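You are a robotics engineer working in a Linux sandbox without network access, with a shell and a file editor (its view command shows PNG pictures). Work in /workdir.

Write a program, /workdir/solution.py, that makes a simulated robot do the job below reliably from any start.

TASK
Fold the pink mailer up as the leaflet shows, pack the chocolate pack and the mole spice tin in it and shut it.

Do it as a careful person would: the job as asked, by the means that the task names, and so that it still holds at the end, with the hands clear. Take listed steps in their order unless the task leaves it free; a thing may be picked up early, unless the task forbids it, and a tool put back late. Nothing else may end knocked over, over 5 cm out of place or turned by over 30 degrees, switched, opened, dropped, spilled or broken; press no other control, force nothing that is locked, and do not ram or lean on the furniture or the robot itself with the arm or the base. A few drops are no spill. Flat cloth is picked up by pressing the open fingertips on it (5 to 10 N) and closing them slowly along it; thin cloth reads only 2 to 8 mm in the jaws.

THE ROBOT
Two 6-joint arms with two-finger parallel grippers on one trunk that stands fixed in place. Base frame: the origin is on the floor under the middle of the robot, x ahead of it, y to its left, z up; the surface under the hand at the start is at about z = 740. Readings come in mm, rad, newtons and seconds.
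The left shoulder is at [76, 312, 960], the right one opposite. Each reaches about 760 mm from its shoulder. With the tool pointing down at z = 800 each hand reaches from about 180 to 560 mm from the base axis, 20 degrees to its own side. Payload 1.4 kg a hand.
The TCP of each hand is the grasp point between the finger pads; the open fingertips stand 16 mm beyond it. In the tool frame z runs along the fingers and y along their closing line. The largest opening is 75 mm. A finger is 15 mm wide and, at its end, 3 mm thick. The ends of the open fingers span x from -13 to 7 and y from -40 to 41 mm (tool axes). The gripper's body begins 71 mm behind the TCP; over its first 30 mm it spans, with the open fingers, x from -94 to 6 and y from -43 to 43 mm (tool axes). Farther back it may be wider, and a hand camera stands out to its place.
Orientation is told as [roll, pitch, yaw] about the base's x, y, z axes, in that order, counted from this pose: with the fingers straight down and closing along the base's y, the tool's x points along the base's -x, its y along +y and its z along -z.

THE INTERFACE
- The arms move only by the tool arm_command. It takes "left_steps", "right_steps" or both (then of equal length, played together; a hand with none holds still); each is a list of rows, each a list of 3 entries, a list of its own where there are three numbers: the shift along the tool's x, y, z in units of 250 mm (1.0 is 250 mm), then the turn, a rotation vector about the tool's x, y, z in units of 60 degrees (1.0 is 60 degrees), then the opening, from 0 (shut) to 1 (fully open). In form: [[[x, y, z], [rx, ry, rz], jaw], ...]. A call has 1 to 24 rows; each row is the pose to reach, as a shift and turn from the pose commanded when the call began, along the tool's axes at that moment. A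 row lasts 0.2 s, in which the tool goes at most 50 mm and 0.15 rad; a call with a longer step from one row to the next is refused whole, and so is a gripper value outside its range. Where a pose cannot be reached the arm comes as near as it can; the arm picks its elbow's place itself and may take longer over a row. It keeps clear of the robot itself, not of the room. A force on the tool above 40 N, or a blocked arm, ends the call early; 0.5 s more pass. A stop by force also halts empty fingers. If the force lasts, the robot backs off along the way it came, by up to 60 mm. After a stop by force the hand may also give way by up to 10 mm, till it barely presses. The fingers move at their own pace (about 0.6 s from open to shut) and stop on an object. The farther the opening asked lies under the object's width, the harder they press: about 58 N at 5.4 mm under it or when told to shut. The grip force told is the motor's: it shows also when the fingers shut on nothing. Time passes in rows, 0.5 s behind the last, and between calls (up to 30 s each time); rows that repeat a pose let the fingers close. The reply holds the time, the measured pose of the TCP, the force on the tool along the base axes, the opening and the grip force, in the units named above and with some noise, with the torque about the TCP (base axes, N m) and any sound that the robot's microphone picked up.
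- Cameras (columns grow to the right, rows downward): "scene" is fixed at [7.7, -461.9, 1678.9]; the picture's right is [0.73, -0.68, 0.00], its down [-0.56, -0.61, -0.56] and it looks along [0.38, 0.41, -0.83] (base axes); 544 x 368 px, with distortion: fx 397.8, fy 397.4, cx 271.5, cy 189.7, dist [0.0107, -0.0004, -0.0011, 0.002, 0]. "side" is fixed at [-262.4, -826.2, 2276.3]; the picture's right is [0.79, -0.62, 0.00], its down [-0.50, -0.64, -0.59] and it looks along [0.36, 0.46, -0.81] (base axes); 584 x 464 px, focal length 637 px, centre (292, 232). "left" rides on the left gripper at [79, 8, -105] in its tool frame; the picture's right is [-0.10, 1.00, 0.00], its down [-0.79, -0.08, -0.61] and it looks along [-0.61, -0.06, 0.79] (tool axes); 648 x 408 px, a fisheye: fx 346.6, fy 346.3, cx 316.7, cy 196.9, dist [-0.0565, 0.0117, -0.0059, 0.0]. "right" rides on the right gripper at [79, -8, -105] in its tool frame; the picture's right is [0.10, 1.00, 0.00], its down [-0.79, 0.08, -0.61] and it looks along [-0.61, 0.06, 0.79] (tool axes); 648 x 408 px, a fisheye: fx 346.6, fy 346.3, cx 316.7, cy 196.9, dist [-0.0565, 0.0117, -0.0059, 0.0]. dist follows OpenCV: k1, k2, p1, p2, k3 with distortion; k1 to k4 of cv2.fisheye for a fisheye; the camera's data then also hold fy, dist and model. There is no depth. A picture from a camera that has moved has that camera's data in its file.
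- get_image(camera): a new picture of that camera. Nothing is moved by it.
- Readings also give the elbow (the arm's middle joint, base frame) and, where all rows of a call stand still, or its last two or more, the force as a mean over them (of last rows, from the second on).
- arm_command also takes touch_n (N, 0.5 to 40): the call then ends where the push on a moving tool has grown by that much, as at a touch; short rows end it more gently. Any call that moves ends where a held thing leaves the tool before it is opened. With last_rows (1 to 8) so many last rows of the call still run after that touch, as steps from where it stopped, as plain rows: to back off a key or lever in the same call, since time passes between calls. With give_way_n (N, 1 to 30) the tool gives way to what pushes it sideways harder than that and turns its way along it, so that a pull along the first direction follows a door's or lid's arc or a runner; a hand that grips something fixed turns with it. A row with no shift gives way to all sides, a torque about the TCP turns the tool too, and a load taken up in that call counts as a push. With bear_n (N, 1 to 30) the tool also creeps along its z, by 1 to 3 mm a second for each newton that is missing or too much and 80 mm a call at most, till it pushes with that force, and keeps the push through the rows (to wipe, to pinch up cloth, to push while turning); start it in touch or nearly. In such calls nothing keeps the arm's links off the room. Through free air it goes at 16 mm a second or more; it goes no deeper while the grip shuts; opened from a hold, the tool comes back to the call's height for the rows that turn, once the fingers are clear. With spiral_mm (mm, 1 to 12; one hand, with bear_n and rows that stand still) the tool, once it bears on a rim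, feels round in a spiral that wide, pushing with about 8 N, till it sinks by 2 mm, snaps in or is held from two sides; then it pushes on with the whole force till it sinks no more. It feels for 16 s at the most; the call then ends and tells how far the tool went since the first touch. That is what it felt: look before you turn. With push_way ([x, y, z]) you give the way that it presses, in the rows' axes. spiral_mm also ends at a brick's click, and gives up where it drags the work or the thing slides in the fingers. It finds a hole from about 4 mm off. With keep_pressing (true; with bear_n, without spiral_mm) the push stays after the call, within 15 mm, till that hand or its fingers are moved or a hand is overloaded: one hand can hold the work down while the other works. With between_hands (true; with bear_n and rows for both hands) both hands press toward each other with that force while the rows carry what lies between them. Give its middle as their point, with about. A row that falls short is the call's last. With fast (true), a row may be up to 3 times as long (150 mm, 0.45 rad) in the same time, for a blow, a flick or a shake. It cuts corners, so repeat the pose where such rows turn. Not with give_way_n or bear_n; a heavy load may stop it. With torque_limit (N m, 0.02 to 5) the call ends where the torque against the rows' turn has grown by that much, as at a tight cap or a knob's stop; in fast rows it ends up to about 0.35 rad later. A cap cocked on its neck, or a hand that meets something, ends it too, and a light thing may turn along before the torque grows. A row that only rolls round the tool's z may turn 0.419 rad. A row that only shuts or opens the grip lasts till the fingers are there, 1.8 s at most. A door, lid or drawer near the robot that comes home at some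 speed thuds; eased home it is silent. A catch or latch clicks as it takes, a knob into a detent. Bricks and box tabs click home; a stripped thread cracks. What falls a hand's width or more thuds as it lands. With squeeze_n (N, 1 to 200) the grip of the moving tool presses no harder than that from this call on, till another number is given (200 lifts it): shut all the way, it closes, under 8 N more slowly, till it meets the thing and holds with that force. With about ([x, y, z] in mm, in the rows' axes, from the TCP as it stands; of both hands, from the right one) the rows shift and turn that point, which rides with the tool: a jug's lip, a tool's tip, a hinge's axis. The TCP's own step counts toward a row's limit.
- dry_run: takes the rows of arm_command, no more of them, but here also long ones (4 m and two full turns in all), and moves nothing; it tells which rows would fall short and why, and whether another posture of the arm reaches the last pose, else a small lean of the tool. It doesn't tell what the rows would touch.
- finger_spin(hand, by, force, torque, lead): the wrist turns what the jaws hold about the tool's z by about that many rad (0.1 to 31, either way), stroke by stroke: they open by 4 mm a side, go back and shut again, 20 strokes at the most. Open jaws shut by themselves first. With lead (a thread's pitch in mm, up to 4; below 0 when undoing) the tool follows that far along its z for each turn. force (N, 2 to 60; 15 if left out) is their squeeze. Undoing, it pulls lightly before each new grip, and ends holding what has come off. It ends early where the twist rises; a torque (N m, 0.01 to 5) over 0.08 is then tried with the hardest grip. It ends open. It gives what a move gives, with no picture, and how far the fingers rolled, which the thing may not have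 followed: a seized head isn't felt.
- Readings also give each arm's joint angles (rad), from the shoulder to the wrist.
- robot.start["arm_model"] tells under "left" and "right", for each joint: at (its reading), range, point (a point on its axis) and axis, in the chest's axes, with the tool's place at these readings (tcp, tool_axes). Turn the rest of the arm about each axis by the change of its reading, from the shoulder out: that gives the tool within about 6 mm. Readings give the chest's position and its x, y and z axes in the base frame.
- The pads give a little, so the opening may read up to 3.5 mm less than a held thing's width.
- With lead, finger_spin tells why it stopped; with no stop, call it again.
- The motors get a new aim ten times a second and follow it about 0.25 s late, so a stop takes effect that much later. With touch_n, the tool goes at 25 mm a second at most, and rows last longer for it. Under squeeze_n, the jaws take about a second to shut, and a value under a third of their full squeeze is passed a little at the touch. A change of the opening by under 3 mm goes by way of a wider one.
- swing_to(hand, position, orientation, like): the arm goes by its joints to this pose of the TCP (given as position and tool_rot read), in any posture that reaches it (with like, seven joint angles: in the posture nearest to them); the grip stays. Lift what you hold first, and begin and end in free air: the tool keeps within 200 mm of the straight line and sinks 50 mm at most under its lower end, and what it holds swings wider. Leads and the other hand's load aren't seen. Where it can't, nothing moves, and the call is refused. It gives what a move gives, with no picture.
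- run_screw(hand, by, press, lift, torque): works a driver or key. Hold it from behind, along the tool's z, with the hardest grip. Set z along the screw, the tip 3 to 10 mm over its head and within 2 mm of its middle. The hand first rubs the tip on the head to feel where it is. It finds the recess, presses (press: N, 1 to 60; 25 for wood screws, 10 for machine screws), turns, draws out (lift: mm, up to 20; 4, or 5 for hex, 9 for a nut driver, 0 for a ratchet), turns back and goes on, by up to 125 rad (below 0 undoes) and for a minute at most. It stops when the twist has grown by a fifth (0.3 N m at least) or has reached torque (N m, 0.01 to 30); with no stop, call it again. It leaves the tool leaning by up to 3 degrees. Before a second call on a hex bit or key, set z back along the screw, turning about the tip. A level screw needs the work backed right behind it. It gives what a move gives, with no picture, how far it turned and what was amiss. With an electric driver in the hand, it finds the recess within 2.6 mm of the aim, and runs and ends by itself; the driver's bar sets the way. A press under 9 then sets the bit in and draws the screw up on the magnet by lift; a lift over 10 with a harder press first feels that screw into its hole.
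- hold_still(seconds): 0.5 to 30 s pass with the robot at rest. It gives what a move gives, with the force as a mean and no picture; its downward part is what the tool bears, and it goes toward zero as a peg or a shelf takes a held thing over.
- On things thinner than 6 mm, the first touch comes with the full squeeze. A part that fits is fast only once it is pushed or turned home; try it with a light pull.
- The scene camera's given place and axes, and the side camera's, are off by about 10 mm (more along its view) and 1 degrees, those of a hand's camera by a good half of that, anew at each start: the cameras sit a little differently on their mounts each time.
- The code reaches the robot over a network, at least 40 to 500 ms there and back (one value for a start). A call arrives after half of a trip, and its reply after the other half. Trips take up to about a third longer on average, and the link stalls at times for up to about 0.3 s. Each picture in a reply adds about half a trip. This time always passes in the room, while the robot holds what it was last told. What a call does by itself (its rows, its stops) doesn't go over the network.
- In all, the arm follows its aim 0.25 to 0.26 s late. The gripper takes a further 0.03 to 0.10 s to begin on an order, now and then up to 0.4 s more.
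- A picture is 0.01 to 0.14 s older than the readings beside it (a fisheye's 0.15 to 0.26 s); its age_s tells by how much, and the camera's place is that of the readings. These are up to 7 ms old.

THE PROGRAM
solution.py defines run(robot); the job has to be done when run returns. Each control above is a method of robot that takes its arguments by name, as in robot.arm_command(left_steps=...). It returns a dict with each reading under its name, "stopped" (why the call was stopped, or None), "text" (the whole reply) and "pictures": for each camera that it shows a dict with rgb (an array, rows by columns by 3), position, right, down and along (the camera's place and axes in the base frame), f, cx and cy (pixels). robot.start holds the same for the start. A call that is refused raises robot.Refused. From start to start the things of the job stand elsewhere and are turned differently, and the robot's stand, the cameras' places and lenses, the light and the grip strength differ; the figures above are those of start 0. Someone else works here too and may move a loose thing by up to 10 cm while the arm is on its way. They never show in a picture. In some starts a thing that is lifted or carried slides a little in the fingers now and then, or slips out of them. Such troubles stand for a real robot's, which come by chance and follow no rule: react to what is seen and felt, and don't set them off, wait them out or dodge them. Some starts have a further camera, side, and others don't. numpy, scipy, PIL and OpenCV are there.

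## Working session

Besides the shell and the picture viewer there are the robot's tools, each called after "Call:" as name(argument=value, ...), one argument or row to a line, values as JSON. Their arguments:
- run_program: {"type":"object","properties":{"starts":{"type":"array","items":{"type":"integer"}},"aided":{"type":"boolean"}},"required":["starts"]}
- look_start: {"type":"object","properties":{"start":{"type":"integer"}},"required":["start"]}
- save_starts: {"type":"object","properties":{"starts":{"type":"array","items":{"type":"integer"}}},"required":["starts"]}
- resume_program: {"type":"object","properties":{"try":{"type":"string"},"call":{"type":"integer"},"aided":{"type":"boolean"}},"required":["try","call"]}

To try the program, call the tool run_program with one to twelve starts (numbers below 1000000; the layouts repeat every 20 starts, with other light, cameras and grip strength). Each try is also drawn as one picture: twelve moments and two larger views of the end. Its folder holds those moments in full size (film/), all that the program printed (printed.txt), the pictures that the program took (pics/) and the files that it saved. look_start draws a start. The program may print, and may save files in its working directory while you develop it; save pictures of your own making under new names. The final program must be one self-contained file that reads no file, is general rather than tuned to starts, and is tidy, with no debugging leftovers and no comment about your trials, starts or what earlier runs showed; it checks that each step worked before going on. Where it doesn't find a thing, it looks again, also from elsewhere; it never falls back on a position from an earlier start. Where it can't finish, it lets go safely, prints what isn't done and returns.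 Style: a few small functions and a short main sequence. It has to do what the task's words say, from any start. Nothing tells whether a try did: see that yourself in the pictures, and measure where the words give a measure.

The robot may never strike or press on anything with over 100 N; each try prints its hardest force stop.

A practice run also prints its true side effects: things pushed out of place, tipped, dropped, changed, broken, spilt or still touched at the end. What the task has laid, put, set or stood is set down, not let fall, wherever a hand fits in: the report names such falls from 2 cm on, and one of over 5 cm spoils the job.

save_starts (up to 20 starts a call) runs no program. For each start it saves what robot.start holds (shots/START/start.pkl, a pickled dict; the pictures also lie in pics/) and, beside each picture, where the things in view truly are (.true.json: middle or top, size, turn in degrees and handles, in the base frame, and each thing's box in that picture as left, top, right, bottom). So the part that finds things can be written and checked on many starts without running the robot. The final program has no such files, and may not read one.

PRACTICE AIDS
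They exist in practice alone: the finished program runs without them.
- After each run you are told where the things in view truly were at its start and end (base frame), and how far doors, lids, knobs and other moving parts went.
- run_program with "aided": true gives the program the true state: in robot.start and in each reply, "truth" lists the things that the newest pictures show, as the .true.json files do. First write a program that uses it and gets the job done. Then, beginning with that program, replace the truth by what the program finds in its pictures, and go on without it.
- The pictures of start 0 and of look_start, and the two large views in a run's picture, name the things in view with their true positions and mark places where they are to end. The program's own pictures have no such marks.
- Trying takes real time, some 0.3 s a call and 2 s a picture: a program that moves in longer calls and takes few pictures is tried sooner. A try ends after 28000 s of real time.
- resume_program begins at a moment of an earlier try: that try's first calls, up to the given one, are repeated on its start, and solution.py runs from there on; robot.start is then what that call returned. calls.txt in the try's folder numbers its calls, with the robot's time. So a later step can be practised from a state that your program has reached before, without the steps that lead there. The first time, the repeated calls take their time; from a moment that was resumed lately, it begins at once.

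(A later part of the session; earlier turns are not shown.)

```bash
cd /workdir && ls runs/ | tail -15; ls runs/076_start100; cat lg.sh; cat sum.sh; cat dev/harness.py; cat dev/full.py
```

```text
075_start5
075_start6
075_start8
076_start100
076_start101
076_start107
076_start109
076_start111
076_start112
076_start113
076_start114
076_start115
076_start116
076_start117
076_start118
105.state
126.state
133.state
140.state
161.state
168.state
192.state
208.state
215.state
233.state
240.state
270.state
300.state
312.state
32.state
351.state
358.state
366.state
379.state
391.state
415.state
423.state
430.state
449.state
466.state
48.state
485.state
492.state
511.state
530.state
537.state
553.state
572.state
64.state
calls.txt
film
film.png
out.txt
pics
pics.pkl
printed.txt
solution.py
start.pkl
#!/bin/bash
# lg.sh RUN_startS FROM-pattern [lines] [skip-pattern]
grep -v sight /workdir/runs/$1/out.txt | awk "/$2/{p=1} p" | grep -vE "${4:-look>rest|>release}" | sed -E 's/ b [-0-9,]+//; s/cpu=[0-9.]+ //; s/ real=.*//; s/the force on the tool passed its limit at (4.) N.*/F\1/' | cut -c1-170 | head -${3:-40}
#!/bin/bash
# sum.sh RUN [pattern]: the key lines of each start's log
for d in /workdir/runs/$1*; do echo "### $(basename $d)"; grep -E "${2:-MARK|SEE|CHEAT|SETBACK|END|FIN|TOUCH|REFUSED|click}" $d/out.txt | sed -E 's/ real=[0-9]+ cpu=[0-9]+$//; s/cpu=[0-9.]+ at/at/' | awk '/^MARK/{printf "%s", substr($0,6); next}{print}' | cut -c1-${3:-190}; done
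"""dev wrapper round prog.py: logs every call with the truth, keeps pictures and states"""
import sys,pickle,time,traceback,os
sys.path.insert(0,'/workdir')
import numpy as np, prog
from prog import *
F=lambda v,n=0:','.join(f'{x+1e-9:.{n}f}' for x in v).replace('-0,','0,')
NAMES={'front':'front wall','back':'back wall','lid':'lid','flap':'tuck flap'}
for s_ in ('left','right'):
    for a_,b_ in (('front ear','front ear'),('back ear','back ear'),('wing','lid wing'),('outer','outer wall'),('rim','wall top'),('inner','inner wall')): NAMES[s_+' '+a_]=s_+' '+b_
SHORT={n:(''.join(w[0] for w in t.split()).upper() if ' ' in t else t) for n,t in NAMES.items()}
class Log:
    def __init__(s): s.out=open('out.txt','w'); s.truth={}; s.shown={}; s.calls=0; s.pics=[]; s.t0=time.time(); s.cpu0=time.process_time(); s.t=0; s.gauge=None; s.cell=None; s.cheat=False
    def say(s,*a): print(*a,file=s.out,flush=True)
    def note(s,r):
        s.seen={t['name'].replace('pink mailer ',''):t for t in r.get('truth',[])}; s.truth.update(s.seen); s.t=r.get('t',s.t)
    def true_place(s):
        m=s.truth.get('pink mailer')
        if m is None: return None
        P=on_table((*m['centre'][:2],m['yaw']+90))
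        if s.gauge is not None: P=s.gauge@P
        return vec(P[0,3],P[1,3],np.degrees(np.arctan2(P[1,0],P[0,0])))
    def true_angles(s): return {n:s.truth[t]['now'] for n,t in NAMES.items() if t in s.truth}
    def changes(s):
        now={SHORT[n]:f'{a:.0f}'.replace('-0','0') for n,a in s.true_angles().items()}
        if s.true_place() is not None and s.cell is not None:
            P=inv(on_table(s.cell.box.place))@on_table(s.true_place()); now['box']=F([P[0,3],P[1,3],np.degrees(np.arctan2(P[1,0],P[0,0]))])+(f"/t{s.truth['pink mailer']['tilt']}" if s.truth['pink mailer']['tilt'] else '')
        for k,n in (('choc','chocolate pack'),('tin','mole spice tin')):
            if n in s.truth: now[k]=F(s.truth[n]['centre'])
        o=' '.join(f'{k}={v}' for k,v in now.items() if s.shown.get(k,'0')!=v); s.shown.update(now); return o
    def where(s):
        st=[f.name for f in traceback.extract_stack() if f.filename.endswith('prog.py') and f.name not in('call','play','go','<lambda>','<listcomp>','<genexpr>','run','ensure')]
        return '>'.join(st[-2:])
    def mark(s,name):
        c=s.cell; robot,pics=c.robot,c.pictures; c.robot=None; c.pictures=[]; c.reply={k:v for k,v in c.reply.items() if k!='pictures'}
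        pickle.dump(dict(cell=c,calls=s.calls,truth=s.truth,gauge=s.gauge),open(f'{s.calls}.state','wb')); c.robot=robot; c.pictures=pics
        s.say(f'MARK {name} call={s.calls} t={s.t:.0f} real={time.time()-s.t0:.0f} cpu={time.process_time()-s.cpu0:.0f}')
log=None
def wrap(owner,name):
    def deco(f):
        old=getattr(owner,name); setattr(owner,name,lambda *a,**k:f(old,*a,**k))
    return deco
@wrap(Cell,'call')
def _(old,c,control,**kw):
    try: r=old(c,control,**kw)
    except Setback as e: log.calls+=1; log.say('REFUSED',control,str(e)[:300]); raise
    log.calls+=1; log.note(r); log.cell=c
    extra=[l[:170] for l in r['text'].split('\n') if not l.startswith(('t:','left_','right_','chest','left joints','right joints','stops so far','taken'))]
    if extra: log.say('  EXTRA',extra)
    if control=='get_image':
        d={k:v for k,v in r['pictures'][kw['camera']].items() if k!='rgb'}; d['png']=cv2.imencode('.png',r['pictures'][kw['camera']]['rgb'])[1]
        log.pics.append(dict(cam=kw['camera'],data=d,reply={k:v for k,v in c.reply.items() if k!='pictures'},where=log.where(),call=log.calls,place=log.true_place(),angles=log.true_angles(),box=c.box.state.copy(),
            items={n:log.truth.get(n) for n in('chocolate pack','mole spice tin')},cal={h.name:(h.arm.errors.copy(),h.arm.mount.copy()) for h in c.hands}))
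    if control=='hold_still': log.say(' dwell',log.changes())
    return r
@wrap(Cell,'play')
def _(old,c,**kw):
    act=[h for h in c.hands if h.rows]; w=log.where()
    try: old(c,**kw)
    finally:
        o=[]
        for h in act:
            a=h.aim(); p,R=h.local(h.joints(),h.opening()); f=np.array(c.reply[h.name+'_wrist_force'])@h.box_frame()[:3,:3]
            o.append(f"{h.name[0]} {F(p,1)} e {F(a.p+h.bias-p)} r{norm(turn_of(a.R.T@R)):.0f} F {F(f)} j{h.opening():.{int(3<h.opening()<12)}f}"+(f" g{c.reply[h.name+'_gripper_force']:.0f}" if h.opening()>3 and c.reply[h.name+'_gripper_force']>2 else '')+(f" b {F(h.bias)}" if h.bias.any() else ''))
        for h in c.hands:
            f=norm(c.reply[h.name+'_wrist_force'])
            if h not in act and f>30: o.append(f'({h.name[0]} F{f:.0f})')
        log.say(f'{log.calls} {w}:',' | '.join(o),log.changes())
@wrap(prog,'refine')
def _(old,pictures,box,spread,*a,**k):
    r=old(pictures,box,spread,*a,**k); log.quality=r[2]; log.fit=r[0]
    if not np.any(spread): log.say(f'  sight {pictures[0].hand.name[0]} q={r[2]:.2f} box {F(box.place)} cam {F(shift_between(pictures[0].pose,r[1][0]),1)}')
    return r
@wrap(Cell,'measure')
def _(old,c,*a,**k):
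    t=time.process_time(); ok=old(c,*a,**k); log.pics[-1]['args']=a; b=log.fit; T=log.true_angles(); tp=log.true_place()
    log.say(f'  SEE q={log.quality:.2f} cpu={time.process_time()-t:.1f} at {F(b.place,1)}',f'err {F(b.place-tp,1)}' if tp is not None else '',' '.join(f'{SHORT[n]}={b[n]:.0f}'+(f'({b[n]-T[n]:+.0f})' if n in T and abs(b[n]-T[n])>=1.5 else '') for n in NAMES if abs(b[n])>2 or abs(T.get(n,0))>2))
    if not ok: log.say('  NOTSEEN')
    if log.cheat and tp is not None and (not ok or np.abs(b.place-tp).max()>3 or max(abs(b[n]-T[n]) for n in T)>6):
        c.box=Box(np.r_[tp,b.state[3:]]).folded(T); log.say('  CHEAT'); return True
    return ok
@wrap(prog,'calibrate')
def _(old,c,views):
    old(c,views); m=fit_arms(c); log.gauge=None; tp=log.true_place()
    log.say('  CAL miss',F(m,1),'place',F(c.box.place,1),'true',tp)
    for h in c.hands: log.say('  ',h.name,F(h.arm.errors,1),'mount',F(shift_between(h.arm.told_mount,h.arm.mount),1))
    if tp is not None: log.gauge=on_table(c.box.place)@inv(on_table(tp))
@wrap(prog,'attempt')
def _(old,c,action,*hopes):
    n=[f for f in traceback.extract_stack() if f.filename.endswith('prog.py')][-1]
    fr=sys._getframe(2); log.mark(fr.f_locals.get('what') or (action.__code__.co_names or ('?',))[0]); return old(c,action,*hopes)
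@wrap(Cell,'back_off')
def _(old,c):
    e=sys.exc_info()[1]; log.say('SETBACK',str(e)[:200],[f.name for f in traceback.extract_tb(e.__traceback__) if f.filename.endswith('prog.py')][1:6] if e else ''); old(c)
@wrap(prog,'find_thing')
def _(old,p,thing):
    r=old(p,thing); t=log.truth.get({'c':'chocolate pack','s':'mole spice tin'}[thing.name[0]])
    if 'note' not in log.where():
        tp=None if t is None else carried(np.eye(4) if log.gauge is None else log.gauge,vec(*t['centre']))
        log.say('  FIND',thing.name,None if r is None else F(r),'true',None if t is None else F([*tp,t['yaw'],t.get('tilt',0)]))
    return r
@wrap(prog,'lies_in_tray')
def _(old,c,thing):
    r=old(c,thing); log.say('  INTRAY',thing.name,r); return r
def session(robot,body,state=None,cheat=False):
    global log
    log=Log(); log.cheat=cheat; log.note(robot.start)
    try:
        if state:
            st=pickle.load(open('/workdir/runs/'+state+'.state','rb')); c=st['cell']; c.robot=robot; log.calls=st['calls']; log.truth={**st['truth'],**log.truth}; log.gauge=st['gauge']
        else:
            pickle.dump({k:(v if k!='pictures' else {n:{a:b for a,b in p.items() if a!='rgb'} for n,p in v.items()}) for k,v in robot.start.items()},open('start.pkl','wb')); c=Cell(robot)
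        log.cell=c; body(c)
    except Exception as e:
        log.say('END',repr(e),[f'{f.name}:{f.lineno}' for f in traceback.extract_tb(e.__traceback__)][1:])
    log.say(f'FIN t={log.t:.0f} real={time.time()-log.t0:.0f} cpu={time.process_time()-log.cpu0:.0f} clock={time.strftime("%H:%M:%S")}')
    pickle.dump(log.pics,open('pics.pkl','wb'))
def mark(name): log.mark(name)
def state_of(robot):
    import glob,re
    n=os.getcwd().split('start')[-1]
    for f in sorted(glob.glob(f'/workdir/runs/*_start{n}/out.txt'),reverse=True):
        for call,t in re.findall(r'MARK .* call=(\d+) t=(\d+)',open(f).read()):
            if abs(int(t)-robot.start['t'])<1.2:
                s=f.split('/')[-2]+'/'+call; r=pickle.load(open(f'/workdir/runs/{s}.state','rb'))['cell'].reply
                if norm(np.subtract(r['left_position'],robot.start['left_position']))<1.5: return s
import sys; sys.path.insert(0,'/workdir/dev')
from harness import *
import prog as P, harness as H
def body(c):
    P.prepare(c); P.fold_walls(c); P.fold_all_ears(c)
    for h in c.hands: P.fold_side(h)
    P.pack_things(c); P.close_lid(c); mark('end')
def run(robot): session(robot,body,cheat=False)
```

```bash
cd /workdir && for d in runs/076_*; do echo "$(basename $d): $(grep SEE $d/out.txt | tail -1 | cut -c1-260)"; done; echo; grep -n "SETBACK" runs/076_*/out.txt | cut -c1-260; echo; grep -n "EXTRA" runs/076_*/out.txt | grep -v click | cut -c1-300
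```

```text
076_start100:   SEE q=0.60 cpu=0.8 at 400.7,4.3,-0.4 err 2.1,0.3,0.6 FW=84 BW=92 lid=94(+3) TF=112(+24) LFE=90 LBE=90 LLW=95 LOW=90 LWT=90(-3) LIW=90(+4) RFE=90 RBE=90 RLW=89 ROW=90 RWT=90(-4) RIW=90(+4)
076_start101:   SEE q=0.67 cpu=0.8 at 410.0,5.5,0.3 err 2.0,1.7,0.7 FW=84 BW=92 lid=95(+3) TF=150(+62) LFE=90 LBE=90 LLW=90 LOW=90 LWT=90(-3) LIW=90(+4) RFE=90 RBE=90 RLW=94 ROW=90 RWT=90(-4) RIW=90(+4)
076_start107:   SEE q=0.66 cpu=0.8 at 402.5,3.4,0.9 err 1.5,2.3,-0.1 FW=84 BW=92 lid=96(+5) TF=118(+30) LFE=90 LBE=90 LLW=95 LOW=90 LWT=90(-2) LIW=90(+3) RFE=90 RBE=90 RLW=92 ROW=90 RWT=90(-4) RIW=90(+5)
076_start109:   SEE q=0.62 cpu=0.8 at 403.9,2.7,-0.3 err 2.3,0.8,0.6 FW=84 BW=92 lid=95(+4) TF=118(+30) LFE=90 LBE=90 LLW=97 LOW=90 LWT=90(-2) LIW=90(+3) RFE=90 RBE=90 RLW=89 ROW=90 RWT=90(-4) RIW=90(+4)
076_start111:   SEE q=0.67 cpu=0.8 at 404.2,1.2,-0.3 err 2.4,-0.2,0.4 FW=84 BW=92 lid=96(+4) TF=112(+24) LFE=90 LBE=90 LLW=88 LOW=90 LWT=90(-2) LIW=90(+3) RFE=90 RBE=90 RLW=94 ROW=90 RWT=90(-4) RIW=90(+5)
076_start112:   SEE q=0.59 cpu=0.8 at 403.5,3.4,0.6 err 1.8,0.4,-0.3 FW=86 BW=92 lid=93(+2) TF=111(+23) LFE=90 LBE=90 LLW=91 LOW=90 LWT=90(-2) LIW=90(+2) RFE=90 RBE=90 RLW=89 ROW=90 RWT=90(-4) RIW=90(+5)
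076_start113:   SEE q=0.71 cpu=0.8 at 401.6,3.1,0.8 err 1.8,0.2,-0.0 FW=84 BW=92 lid=95(+4) TF=116(+28) LFE=90 LBE=90 LLW=90 LOW=90 LWT=90(-3) LIW=90(+4) RFE=90 RBE=90 RLW=92 ROW=90 RWT=90(-4) RIW=90(+5)
076_start114:   SEE q=0.71 cpu=0.8 at 403.2,4.1,-0.3 err 2.4,-0.7,0.1 FW=85 BW=92 lid=94(+3) TF=118(+30) LFE=90 LBE=90 LLW=93 LOW=90 LWT=90(-3) LIW=90(+4) RFE=90 RBE=90 RLW=89 ROW=90 RWT=90(-4) RIW=90(+4)
076_start115:   SEE q=0.66 cpu=0.8 at 403.8,3.9,0.6 err 1.6,0.1,0.3 FW=84 BW=91 lid=96(+5) TF=112(+24) LFE=90 LBE=90 LLW=97 LOW=90 LWT=90 LIW=90 RFE=90 RBE=90 RLW=88 ROW=90 RWT=90(-4) RIW=90(+5)
076_start116:   SEE q=0.68 cpu=0.8 at 402.6,1.8,0.9 err 1.6,0.7,-0.4 FW=84 BW=92 lid=94(+3) TF=116(+28) LFE=90 LBE=90 LLW=90 LOW=90 LWT=90 LIW=90 RFE=90 RBE=90 RLW=90 ROW=90 RWT=90(-4) RIW=90(+4)
076_start117:   SEE q=0.62 cpu=0.7 at 404.4,0.8,-0.7 err 2.0,-0.4,-0.5 FW=84 BW=92 lid=94(+2) TF=112(+23) LFE=90 LBE=90 LLW=89 LOW=90 LWT=90(-3) LIW=90(+3) RFE=90 RBE=90 RLW=92 ROW=90 RWT=90(-4) RIW=90(+5)
076_start118:   SEE q=0.64 cpu=0.9 at 402.4,1.6,0.0 err 1.0,-0.2,0.0 FW=84 BW=92 lid=95(+3) TF=113(+25) LFE=90 LBE=90 LLW=95 LOW=90 LWT=90(-2) LIW=90(+3) RFE=90 RBE=90 RLW=97 ROW=90 RWT=90(-4) RIW=90(+5)

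runs/076_start100/out.txt:204:SETBACK stopped in row 3 (right hand): the force on the tool passed its limit at 40 N (the readings are from after the stop); the commanded pose is now the measured one ['<lambda>', 'fold_front_wall', 'swing_front_wall', 'fold', '
runs/076_start115/out.txt:149:SETBACK a pose is out of reach ['<lambda>', 'fold_back_wall', 'hold', 'go', 'play']

runs/076_start100/out.txt:202:  EXTRA ['stopped in row 3 (right hand): the force on the tool passed its limit at 40 N (the readings are from after the stop); the commanded pose is now the measured one']
runs/076_start100/out.txt:442:  EXTRA ["stopped in row 4 (left hand): the force on the tool changed by as much as was asked; the commanded pose now lies on the row's line, as far along as the tool got"]
runs/076_start101/out.txt:327:  EXTRA ['stopped in row 9 (left hand): the force on the tool passed its limit at 41 N (the readings are from after the stop); the commanded pose is now the measured one']
runs/076_start101/out.txt:332:  EXTRA ['stopped in row 9 (left hand): the force on the tool passed its limit at 40 N (the readings are from after the stop); the commanded pose is now the measured one']
runs/076_start107/out.txt:309:  EXTRA ['stopped in row 9 (left hand): the force on the tool passed its limit at 42 N (the readings are from after the stop); the commanded pose is now the measured one']
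runs/076_start107/out.txt:367:  EXTRA ['stopped in row 9 (right hand): the force on the tool passed its limit at 41 N (the readings are from after the stop); the commanded pose is now the measured one']
runs/076_start109/out.txt:376:  EXTRA ['stopped in row 9 (right hand): the force on the tool passed its limit at 40 N (the readings are from after the stop); the commanded pose is now the measured one']
runs/076_start112/out.txt:311:  EXTRA ['stopped in row 9 (left hand): the force on the tool passed its limit at 40 N (the readings are from after the stop); the commanded pose is now the measured one']
runs/076_start115/out.txt:147:  EXTRA ["right hand out of reach, approached as far as the arm can: row 4 (row 4: the arm would meet the robot's body; short by 5.0 mm and 0.017 rad)"]
runs/076_start115/out.txt:151:  EXTRA ["right hand out of reach, approached as far as the arm can: row 3 (row 3: the arm would meet the robot's body; short by 9.0 mm and 0.0 rad)"]
runs/076_start115/out.txt:153:  EXTRA ["right hand out of reach, approached as far as the arm can: row 2 (row 2: the arm would meet the robot's body; short by 14.0 mm and 0.0 rad)"]
runs/076_start115/out.txt:155:  EXTRA ["right hand out of reach, approached as far as the arm can: row 2 (row 2: the arm would meet the robot's body; short by 14.0 mm and 0.0 rad)"]
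runs/076_start115/out.txt:216:  EXTRA ['the right forearm leant on something, up to 5 N']
```

```bash
cd /workdir && ./lg.sh 076_start100 'MARK fold the front wall up' 60; echo ......; ./lg.sh 076_start115 'MARK fold the back wall up' 50
```

```text
MARK fold the front wall up call=192 t=400
193 fold_front_wall>hold: r 18.0,-8.4,1.3 e 1,-2,2 r1 F -1,2,15 j0 BW=79 lid=0 box=0,-1,0
194 fold_front_wall>hold: r 16.8,-8.0,-0.2 e 2,-2,4 r1 F -1,4,23 j0 
195 fold_front_wall>swing_front_wall: l -102.8,68.9,19.0 e 2,1,-2 r0 F -2,3,4 j0 FW=53 LFE=19 box=1,-1,0
196 swing_front_wall>fold: l -95.3,69.2,30.8 e 1,1,0 r1 F -2,0,-5 j0 FW=62 LFE=20
197 swing_front_wall>fold: l -79.2,73.0,42.7 e -5,-3,-1 r1 F -1,0,-1 j0 FW=75 LFE=21
198 swing_front_wall>fold: l -63.3,76.1,46.5 e -9,-6,3 r3 F -3,0,-6 j0 FW=89
199 swing_front_wall>fold: l -50.6,75.3,48.9 e -7,-5,4 r2 F -6,2,-1 j0 FW=102 LFE=11
200 swing_front_wall>fold: l -45.8,71.8,47.5 e 4,-2,4 r1 F -7,3,2 j0 FW=109 LOW=-2 LWT=2 ROW=1
  EXTRA ['stopped in row 3 (right hand): F40
201 swing_front_wall>fold: l -38.2,67.7,45.0 e 12,2,0 r2 F 1,0,-1 j0 FW=110 BW=78 LFE=5 LOW=0 LWT=1 RFE=0 ROW=0 box=7,1,-2
SETBACK stopped in row 3 (right hand): F40
202 attempt>back_off: l -79.8,144.0,127.7 e -1,0,2 r1 F 1,-1,-2 j0 FW=62 LFE=7 box=9,4,-7
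203 attempt>back_off: r 7.1,57.3,124.3 e 4,-2,6 r3 F -2,1,-2 j0 box=7,3,-7
  SEE q=0.88 at 436.6,3.5,-9.8 err 1.0,0.6,0.2 FW=62 BW=77 LFE=7 LBE=-7 LLW=10 RBE=-11
MARK drag call=208 t=435
209 attempt>drag: l -8.7,123.3,3.6 e 1,-1,1 r1 F 0,0,10 j0 | r -9.3,124.3,3.4 e 1,-2,1 r1 F -3,1,7 j0 box=-1,-1,-0
210 attempt>drag: l -24.5,114.8,3.6 e -6,0,1 r2 F 6,2,7 j0 | r 9.9,129.9,3.5 e 1,-4,0 r1 F -6,2,6 j0 b 0,0,-1 box=1,-5,5
211 attempt>drag: l -29.3,114.0,3.7 e -9,1,1 r2 F 6,3,6 j0 | r 10.7,127.4,3.1 e 2,-7,1 r1 F -6,2,9 j0 b 1,-5,-1 box=1,-5,7
212 attempt>drag: l -7.3,121.1,88.4 e 0,0,2 r0 F 1,-1,-2 j0 | r -7.9,123.5,87.5 e -1,0,2 r1 F -2,1,-1 j0 box=2,-1,-3
  SEE q=0.91 at 437.0,-0.6,-3.3 err 1.4,0.5,-0.2 FW=62 BW=77 lid=2(+2) LFE=7 LBE=-7 LLW=10 RBE=-10
MARK fold the front wall up call=215 t=451
216 fold_front_wall>hold: r 18.4,-7.8,1.7 e 1,-2,2 r1 F -1,2,16 j0 box=-1,-1,0
217 fold_front_wall>hold: r 17.2,-7.4,-0.0 e 2,-3,4 r1 F -3,6,21 j0 box=0,-1,0
218 fold_front_wall>swing_front_wall: l -94.6,71.0,33.3 e 2,-1,-0 r0 F -3,2,2 j0 FW=66 LFE=14
219 swing_front_wall>fold: l -82.2,71.0,43.6 e 0,-1,-0 r1 F -1,-1,-4 j0 FW=77 LFE=13
220 swing_front_wall>fold: l -63.4,72.7,49.4 e -6,-3,1 r2 F -3,0,-2 j0 FW=93 LFE=12
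221 swing_front_wall>fold: l -50.5,74.5,49.6 e -4,-4,3 r2 F -5,2,-1 j0 FW=103 LFE=11 box=0,0,0
222 swing_front_wall>fold: l -40.4,71.7,48.2 e 2,-2,3 r1 F -5,2,1 j0 FW=114 LFE=10 LOW=-3 LWT=2 ROW=1 box=0,0,0/t1
223 swing_front_wall>fold: l -20.0,74.7,39.5 e -4,-5,4 r2 F -8,3,5 j0 FW=136 LFE=-2 LOW=0 LWT=1 RFE=-2 ROW=0 box=0,0,-1
224 swing_front_wall>fold: l -16.7,71.1,32.9 e 4,-1,-0 r1 F -7,6,12 j0 FW=144 LFE=-21 RFE=-20
225 swing_front_wall>fold: l -14.0,67.0,28.9 e 5,3,-0 r2 F -6,7,12 j0 FW=150 LFE=-35 RFE=-37
226 swing_front_wall>fold: l -13.2,67.3,28.9 e 4,3,-0 r1 F -5,6,11 j0 LFE=-36 RFE=-39
 dwell RFE=-40
228 swing_front_wall>fold: l -61.3,69.9,55.3 e -2,0,-3 r1 F 0,0,3 j0 FW=98 LFE=-14 RFE=-20
229 fold_front_wall>swing_front_wall: l -49.8,179.0,100.7 e 0,1,-1 r0 F 0,-2,-3 j0 FW=89
  SEE q=0.91 at 438.1,0.6,-3.6 err 1.5,-0.3,0.5 FW=89 BW=77 LFE=-15 LBE=-7 LLW=9 RFE=-20 RBE=-9 RIW=2(+2)
MARK drag call=233 t=493
234 attempt>drag: l -8.6,123.2,3.6 e 1,-1,1 r0 F -2,2,10 j0 | r -9.3,123.6,3.8 e 1,-2,1 r1 F 1,1,5 j0 box=-2,0,-0
235 attempt>drag: l -32.8,119.9,3.5 e -9,-1,1 r2 F 5,2,7 j0 | r -20.9,124.1,2.9 e -5,0,1 r1 F 5,2,7 j0 b 0,0,-1 box=-13,0,2
236 attempt>drag: l -45.1,118.8,3.7 e -7,-1,1 r2 F 6,1,7 j0 | r -27.2,124.3,2.9 e -6,1,1 r1 F 5,1,10 j0 b -7,1,-1 box=-20,-1,3
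237 attempt>drag: l -11.9,123.4,88.7 e 0,-1,1 r1 F -1,0,-3 j0 | r -9.6,121.9,87.6 e 1,0,2 r0 F 1,-1,-3 j0 box=4,1,-1
  SEE q=0.90 at 417.2,1.2,-0.6 err 1.6,0.3,0.5 FW=88 BW=77 LFE=-14 LBE=-7 LLW=10 RFE=-21 RBE=-10 RIW=2(+2)
MARK fold the left ears in call=240 t=509
241 fold_ears>hold: r 5.4,-9.4,0.9 e 2,0,3 r1 F -6,5,16 j0 box=-1,0,-0
242 fold_ears>hold: r 4.2,-8.1,-0.8 e 3,-1,5 r1 F -7,6,24 j0 box=-1,1,-0
243 fold_ears>fold_ear: l -105.6,103.8,15.5 e 0,0,-1 r0 F -3,0,3 j0 
244 fold_ear>fold: l -74.3,120.1,14.1 e -1,0,1 r1 F -1,1,3 j0 LFE=-5
245 fold_ear>fold: l -50.8,122.5,16.0 e -1,-1,-1 r0 F -4,0,2 j0 LFE=20
246 fold_ear>fold: l -34.5,114.8,16.4 e 0,0,-1 r1 F -4,1,2 j0 LFE=44
247 fold_ear>fold: l -23.6,98.4,16.8 e 1,3,-2 r0 F -2,2,3 j0 FW=88 LFE=71
248 fold_ear>fold: l -22.7,81.5,17.5 e 4,3,-3 r1 F 1,2,2 j0 FW=87 LFE=104
249 fold_ear>fold: l -29.0,67.1,13.9 e 7,3,1 r2 F 4,1,-2 j0 FW=83 LFE=134
250 fold_ear>fold: l -36.7,58.1,13.2 e 6,0,2 r1 F 4,1,-3 j0 LFE=155
251 fold_ear>fold: l -35.3,57.7,14.1 e 4,0,1 r1 F 1,0,-2 j0 LFE=153
 dwell 
253 fold_ear>fold: l -19.4,98.9,13.5 e -2,0,2 r0 F 1,-1,-2 j0 LFE=90
254 fold_ears>fold_ear: l 2.0,190.0,54.8 e -2,0,0 r0 F -3,-1,2 j0 
255 fold_ears>fold_ear: l 91.9,103.4,17.6 e -1,1,-3 r0 F 1,1,1 j0 
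256 fold_ear>fold: l 66.7,117.2,15.7 e 1,1,-1 r0 F -4,-1,2 j0 LBE=-2
......
MARK fold the back wall up call=142 t=294
144 fold_back_wall>hold: r -22.4,-10.4,1.5 e 0,0,2 r1 F -1,2,11 j0 lid=-1 box=0,0,-0
  EXTRA ["right hand out of reach, approached as far as the arm can: row 4 (row 4: the arm would meet the robot's body; short by 5.0 mm and 0.017 rad)"]
145 fold_back_wall>hold: r -22.5,-10.4,-0.3 e 0,0,3 r2 F -1,1,16 j0 
SETBACK a pose is out of reach ['<lambda>', 'fold_back_wall', 'hold', 'go', 'play']
146 attempt>back_off: l -57.7,158.1,164.3 e 0,-1,2 r0 F 1,0,-2 j0 
  EXTRA ["right hand out of reach, approached as far as the arm can: row 3 (row 3: the arm would meet the robot's body; short by 9.0 mm and 0.0 rad)"]
147 attempt>back_off: r -38.0,-8.2,1.4 e -77,-1,129 r2 F 3,0,9 j0 box=-3,0,-0
  EXTRA ["right hand out of reach, approached as far as the arm can: row 2 (row 2: the arm would meet the robot's body; short by 14.0 mm and 0.0 rad)"]
148 attempt>back_off: r -38.2,-8.3,1.5 e -91,2,128 r0 F 4,-1,7 j0 
  EXTRA ["right hand out of reach, approached as far as the arm can: row 2 (row 2: the arm would meet the robot's body; short by 14.0 mm and 0.0 rad)"]
149 attempt>back_off: r -38.3,-8.3,1.5 e -91,2,128 r0 F 4,-1,7 j0 
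  SEE q=0.76 at 388.6,-5.9,1.6 err -0.5,0.2,0.3 BW=30 LFE=2(+2) LBE=16(+3) LLW=-2 RFE=2(+2)
MARK drag call=154 t=318
155 attempt>drag: l -8.7,123.5,3.7 e 1,-2,1 r1 F 1,1,11 j0 | r -9.1,123.5,4.2 e 1,-1,0 r1 F -2,2,9 j0 BW=28 box=1,0,-0
156 attempt>drag: l 17.8,131.7,4.3 e -5,-4,1 r1 F -4,0,3 j0 | r 6.5,117.5,4.7 e 0,-1,-0 r0 F -4,2,8 j0 b 0,0,-0 box=17,5,-1
157 attempt>drag: l 16.4,129.6,3.8 e -9,-7,1 r2 F 2,1,7 j0 | r 6.2,117.1,4.8 e 0,-2,-0 r0 F -2,3,7 j0 b 0,-1,-0 
158 attempt>drag: l -3.8,124.3,89.1 e -1,0,1 r0 F -2,0,-2 j0 | r -10.3,123.8,88.0 e 2,-1,2 r0 F 1,0,-3 j0 box=-1,0,0
  SEE q=0.72 at 405.9,-1.0,0.1 err 0.7,-0.7,-0.3 BW=29 LFE=2(+2) LBE=16(+3) LLW=-3(-2) RBE=2(+2)
MARK fold the back wall up call=161 t=335
163 fold_back_wall>hold: r -23.1,-10.9,1.7 e 1,1,2 r1 F -1,1,9 j0 box=-1,1,0
164 fold_back_wall>hold: r -22.6,-9.9,-1.1 e 1,0,4 r2 F -2,0,20 j0 
165 fold_back_wall>swing_back_wall: l 139.7,69.8,16.0 e 1,-2,1 r0 F -6,3,2 j0 BW=32 LBE=13 LLW=2 box=-1,-1,-3
166 swing_back_wall>fold: l 128.1,67.8,38.3 e 3,0,5 r1 F 4,2,-6 j0 BW=45 lid=0 LLW=8 ROW=1 box=0,-2,-4
167 swing_back_wall>fold: l 112.7,67.9,63.6 e 3,0,2 r1 F 5,1,-5 j0 BW=56 lid=1 LLW=22 ROW=0 box=2,-4,-7
168 swing_back_wall>fold: l 93.6,66.9,84.2 e 0,1,-3 r0 F 6,2,-1 j0 BW=69 lid=3 LLW=19
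169 swing_back_wall>fold: l 66.4,68.1,89.1 e 1,0,1 r1 F 1,0,1 j0 BW=88 LLW=12
170 swing_back_wall>fold: l 42.2,68.4,87.2 e -2,0,4 r1 F 1,-2,0 j0 BW=103 lid=6 LOW=-1 LWT=1 box=2,-5,-7
171 swing_back_wall>fold: l 14.0,70.2,75.3 e 1,-2,6 r1 F -1,-1,-0 j0 BW=123 lid=5 LBE=2 LOW=0 RFE=1 ROW=1 box=1,-5,-6
172 swing_back_wall>fold: l -3.3,71.1,60.2 e -2,-3,6 r2 F 6,3,2 j0 BW=137 lid=7 LBE=-3
173 swing_back_wall>fold: l -11.9,68.6,52.2 e -10,-1,-7 r2 F 7,9,7 j0 BW=143 lid=3 LBE=-18 box=0,-7,-6
174 swing_back_wall>fold: l -14.2,68.3,49.8 e -7,0,-4 r2 F 6,8,10 j0 BW=146 lid=0 LBE=-24 box=-1,-7,-5
 dwell lid=-2 LBE=-27 box=-1,-8,-5
176 swing_back_wall>fold: l 91.8,68.0,80.4 e 2,0,1 r0 F 5,0,-1 j0 BW=86 lid=2 LBE=-9 LLW=11 ROW=0
177 fold_back_wall>swing_back_wall: l 40.3,225.6,109.7 e 0,-1,0 r0 F 4,2,-2 j0 RBE=-12
179 attempt>fold_back_wall: r -23.4,111.4,80.6 e -2,-1,-1 r0 F -4,1,0 j0 
  SEE q=0.83 at 405.2,-9.7,-4.9 err 0.1,-0.4,-0.2 BW=86 lid=2 LBE=-10 LLW=9(-2) RFE=2 RBE=-13
MARK drag call=182 t=385
183 attempt>drag: l -8.6,124.5,3.6 e 1,-2,1 r1 F -3,1,8 j0 | r -8.4,123.7,4.1 e 0,-2,0 r0 F -2,1,11 j0 box=0,0,0
184 attempt>drag: l 11.5,138.0,3.5 e -2,-5,1 r1 F -4,0,8 j0 | r 24.8,113.8,4.8 e 6,-4,0 r1 F -6,2,7 j0 b 0,0,0 box=21,11,2
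185 attempt>drag: l 10.7,135.2,3.5 e -4,-8,1 r2 F 1,1,8 j0 | r 26.6,112.0,4.2 e 10,-6,1 r3 F -7,3,11 j0 b 7,-4,0 box=22,11,2
186 attempt>drag: l -6.8,123.5,89.4 e 0,1,1 r0 F 1,0,-2 j0 | r -12.8,123.6,86.6 e 1,0,3 r0 F 0,0,-2 j0 box=-6,-1,-3
  SEE q=0.83 at 428.2,-0.9,-2.6 err 0.1,-0.3,0.1 BW=83(-3) lid=3 LBE=-10 LLW=11 RBE=-13
MARK lift the front wall call=189 t=402
190 start_front_wall>hold: r -16.4,-8.8,2.8 e 1,-1,1 r0 F 0,0,17 j0 BW=84 lid=1 box=0,0,-0
191 start_front_wall>hold: r -18.8,-8.0,0.0 e 4,-2,4 r1 F -3,4,27 j0 
192 scoop>settle: l -78.8,139.1,9.6 e 1,0,-0 r1 F -3,0,2 j75 
193 raise_ear>scoop: l -78.7,137.9,1.4 e 1,1,-6 r1 F -3,1,7 j75 
194 raise_ear>scoop: l -78.7,132.4,2.3 e 1,-5,-1 r1 F 3,10,4 j75 
195 raise_ear>scoop: l -78.8,124.2,28.3 e 1,-10,6 r3 F 4,10,1 j75 LFE=33
```

```bash
cd /workdir && sed -n 205,222p runs/076_start115/out.txt | cut -c1-200; echo; for d in runs/076_* runs/075_*; do echo "$(basename $d): $(grep -B1 'MARK fold the back wall up' $d/out.txt | grep SEE | sed -E 's/.*at ([-0-9.,]+) err [-0-9.,]+/\1/' | tr '\n' '|') ## $(grep -B1 'MARK fold the front wall up' $d/out.txt | grep SEE | sed -E 's/.*at ([-0-9.,]+) err [-0-9.,]+/\1/; s/ (LLW|RBE|lid|LBE|RIW|TF)=[^ ]*//g' | tr '\n' '|')"; done; grep -l "leant" runs/07[0-6]*/out.txt
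```

```text
201 start_front_wall>fold: l -70.1,70.2,49.3 e -8,0,-6 r3 F -3,1,-5 j65 FW=83 LFE=18
202 start_front_wall>fold: l -67.0,68.4,55.1 e -1,2,-6 r2 F -7,5,-2 j55 FW=88
203 start_front_wall>fold: l -63.0,67.4,58.8 e 7,3,-7 r3 F -15,10,9 j46 g3 FW=92 LFE=14
204 start_front_wall>fold: l -61.5,66.9,58.3 e 6,3,-7 r4 F -19,17,12 j46 g4 FW=93
 dwell FW=94
206 start_front_wall>fold: l -94.7,70.6,27.0 e 1,-1,0 r0 F 1,1,1 j45 FW=55 LFE=15
208 attempt>start_front_wall: l -66.1,158.9,74.9 e -1,1,1 r0 F 0,0,-2 j0 FW=41 LFE=3
209 start_front_wall>release: r -16.3,-9.6,77.5 e 1,0,2 r1 F -1,1,-2 j0 
210 look>rest: l -70.0,140.0,128.5 e 0,0,2 r0 F -2,-1,-1 j0 | r -69.7,141.1,129.2 e 0,-1,1 r0 F 5,-1,-0 j0 
  SEE q=0.88 cpu=0.8 at 428.8,-0.3,-2.5 err 0.7,0.3,0.1 FW=41 BW=83 lid=2 LFE=3 LBE=-9 LLW=11 RBE=-13
MARK fold the front wall up call=212 t=458 real=556 cpu=18
  EXTRA ['the right forearm leant on something, up to 5 N']
213 fold_front_wall>hold: r 16.6,-7.9,2.5 e 2,-2,1 r1 F -4,4,17 j0 BW=79 lid=0 box=-1,0,-0
214 fold_front_wall>hold: r 15.6,-7.4,0.6 e 3,-3,4 r1 F -3,4,24 j0 b 0,0,1 
215 fold_front_wall>swing_front_wall: l -103.1,69.8,16.2 e 2,0,1 r0 F -1,2,3 j0 FW=53 LFE=18 box=0,0,-0
216 swing_front_wall>fold: l -95.6,70.1,30.5 e 1,0,0 r0 F -2,-1,-5 j0 FW=62
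217 swing_front_wall>fold: l -78.7,72.7,42.5 e -6,-3,-1 r1 F -3,0,-4 j0 FW=76 LFE=21
218 swing_front_wall>fold: l -63.6,75.1,46.0 e -9,-5,4 r3 F -1,0,-7 j0 FW=89 LFE=20

076_start100: 401.7,0.0,-2.1 BW=29 LBE=14 LLW=-3(-2) RLW=-3(-3)| ## 428.9,0.5,-3.1 FW=41 BW=82 LFE=4|437.0,-0.6,-3.3 FW=62 BW=77 LFE=7|
076_start101: 399.7,1.3,-0.0 BW=29 LBE=14 LLW=-2| ## 430.6,-0.1,-2.7 FW=41 BW=82 LFE=3|
076_start107: 402.8,1.3,-0.4 BW=31 lid=-1 TF=-2 LBE=15 LLW=-3(-2)| ## 429.7,-0.5,-2.7 FW=40 BW=82 LFE=4|
076_start109: 402.3,0.1,1.1 BW=29 LBE=14 LLW=-3(-2)| ## 431.9,-0.6,-2.2 FW=40 BW=81 LFE=4|
076_start111: 396.0,0.3,0.8 BW=29 TF=10(+10) LBE=15 LLW=-6(-5) RLW=-3(-3)| ## 431.3,-0.0,-1.7 FW=39 BW=81 LFE=4|
076_start112: 400.0,-0.7,0.6 BW=30 TF=-2 LBE=14| ## 431.6,-0.5,-1.4 FW=40 BW=82 LFE=4|
076_start113: 398.6,-0.6,-0.4 BW=30 LBE=15 LLW=-3(-2)| ## 429.6,0.0,-2.2 FW=41 BW=83 LFE=4|
076_start114: 404.8,1.5,-1.0 BW=29 LBE=14 LLW=-3| ## 432.1,-0.4,-2.9 FW=41 BW=82 LFE=4|
076_start115: 396.1,0.2,0.8 BW=30 TF=-2(-2) LBE=16(+2) LLW=-3|405.9,-1.0,0.1 BW=29 LFE=2(+2) LBE=16(+3) LLW=-3(-2) RBE=2(+2)| ## 428.8,-0.3,-2.5 FW=41 BW=83 LFE=3|
076_start116: 403.5,-0.1,1.3 BW=28 TF=-3(-3) LBE=14 LLW=-4(-2) RLW=-2(-2)| ## 429.3,-0.4,-1.8 FW=40 BW=82 LFE=4|
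076_start117: 402.5,0.7,0.6 BW=28 LBE=14 LLW=-3(-2)| ## 432.5,0.6,-2.3 FW=40 BW=81 LFE=4|
076_start118: 402.8,0.1,0.1 BW=30(+2) TF=-3(-3) LBE=14 LLW=-5(-4) RBE=2(+2) RLW=-3(-3)| ## 430.7,0.4,-2.0 FW=41 BW=82 LFE=3|
075_start10: 400.6,1.9,-1.5 BW=28 LBE=14 LLW=-3(-2)| ## 431.7,0.8,-3.7 FW=40 BW=81 LFE=4|
075_start3: 399.7,-0.3,-1.4 BW=29 LBE=14 LLW=-3| ## 430.2,0.7,-2.3 FW=40 BW=82 LFE=4|
075_start4: 402.1,-0.3,-0.9 BW=29 TF=2(+2) LBE=13 LLW=-4(-3) RLW=-3(-3)| ## 431.9,1.3,-2.7 FW=40 BW=81 LFE=3|
075_start5: 402.9,0.6,-1.4 BW=29 LBE=14 LLW=-4(-3)| ## 431.4,0.2,-2.7 FW=38 BW=83 LFE=3|
075_start6: 398.7,2.3,1.1 BW=29 LBE=13 LLW=-3| ## 430.3,0.5,-1.8 FW=40 BW=82 LFE=4|
075_start8: 405.9,-0.7,2.1 BW=28 TF=-4(-4) LBE=14 LLW=-5(-4) RLW=-3(-3)| ## 428.7,-1.7,-3.3 FW=41 BW=81 LFE=3|
runs/070_start2/out.txt
runs/072_start2/out.txt
runs/076_start115/out.txt
```

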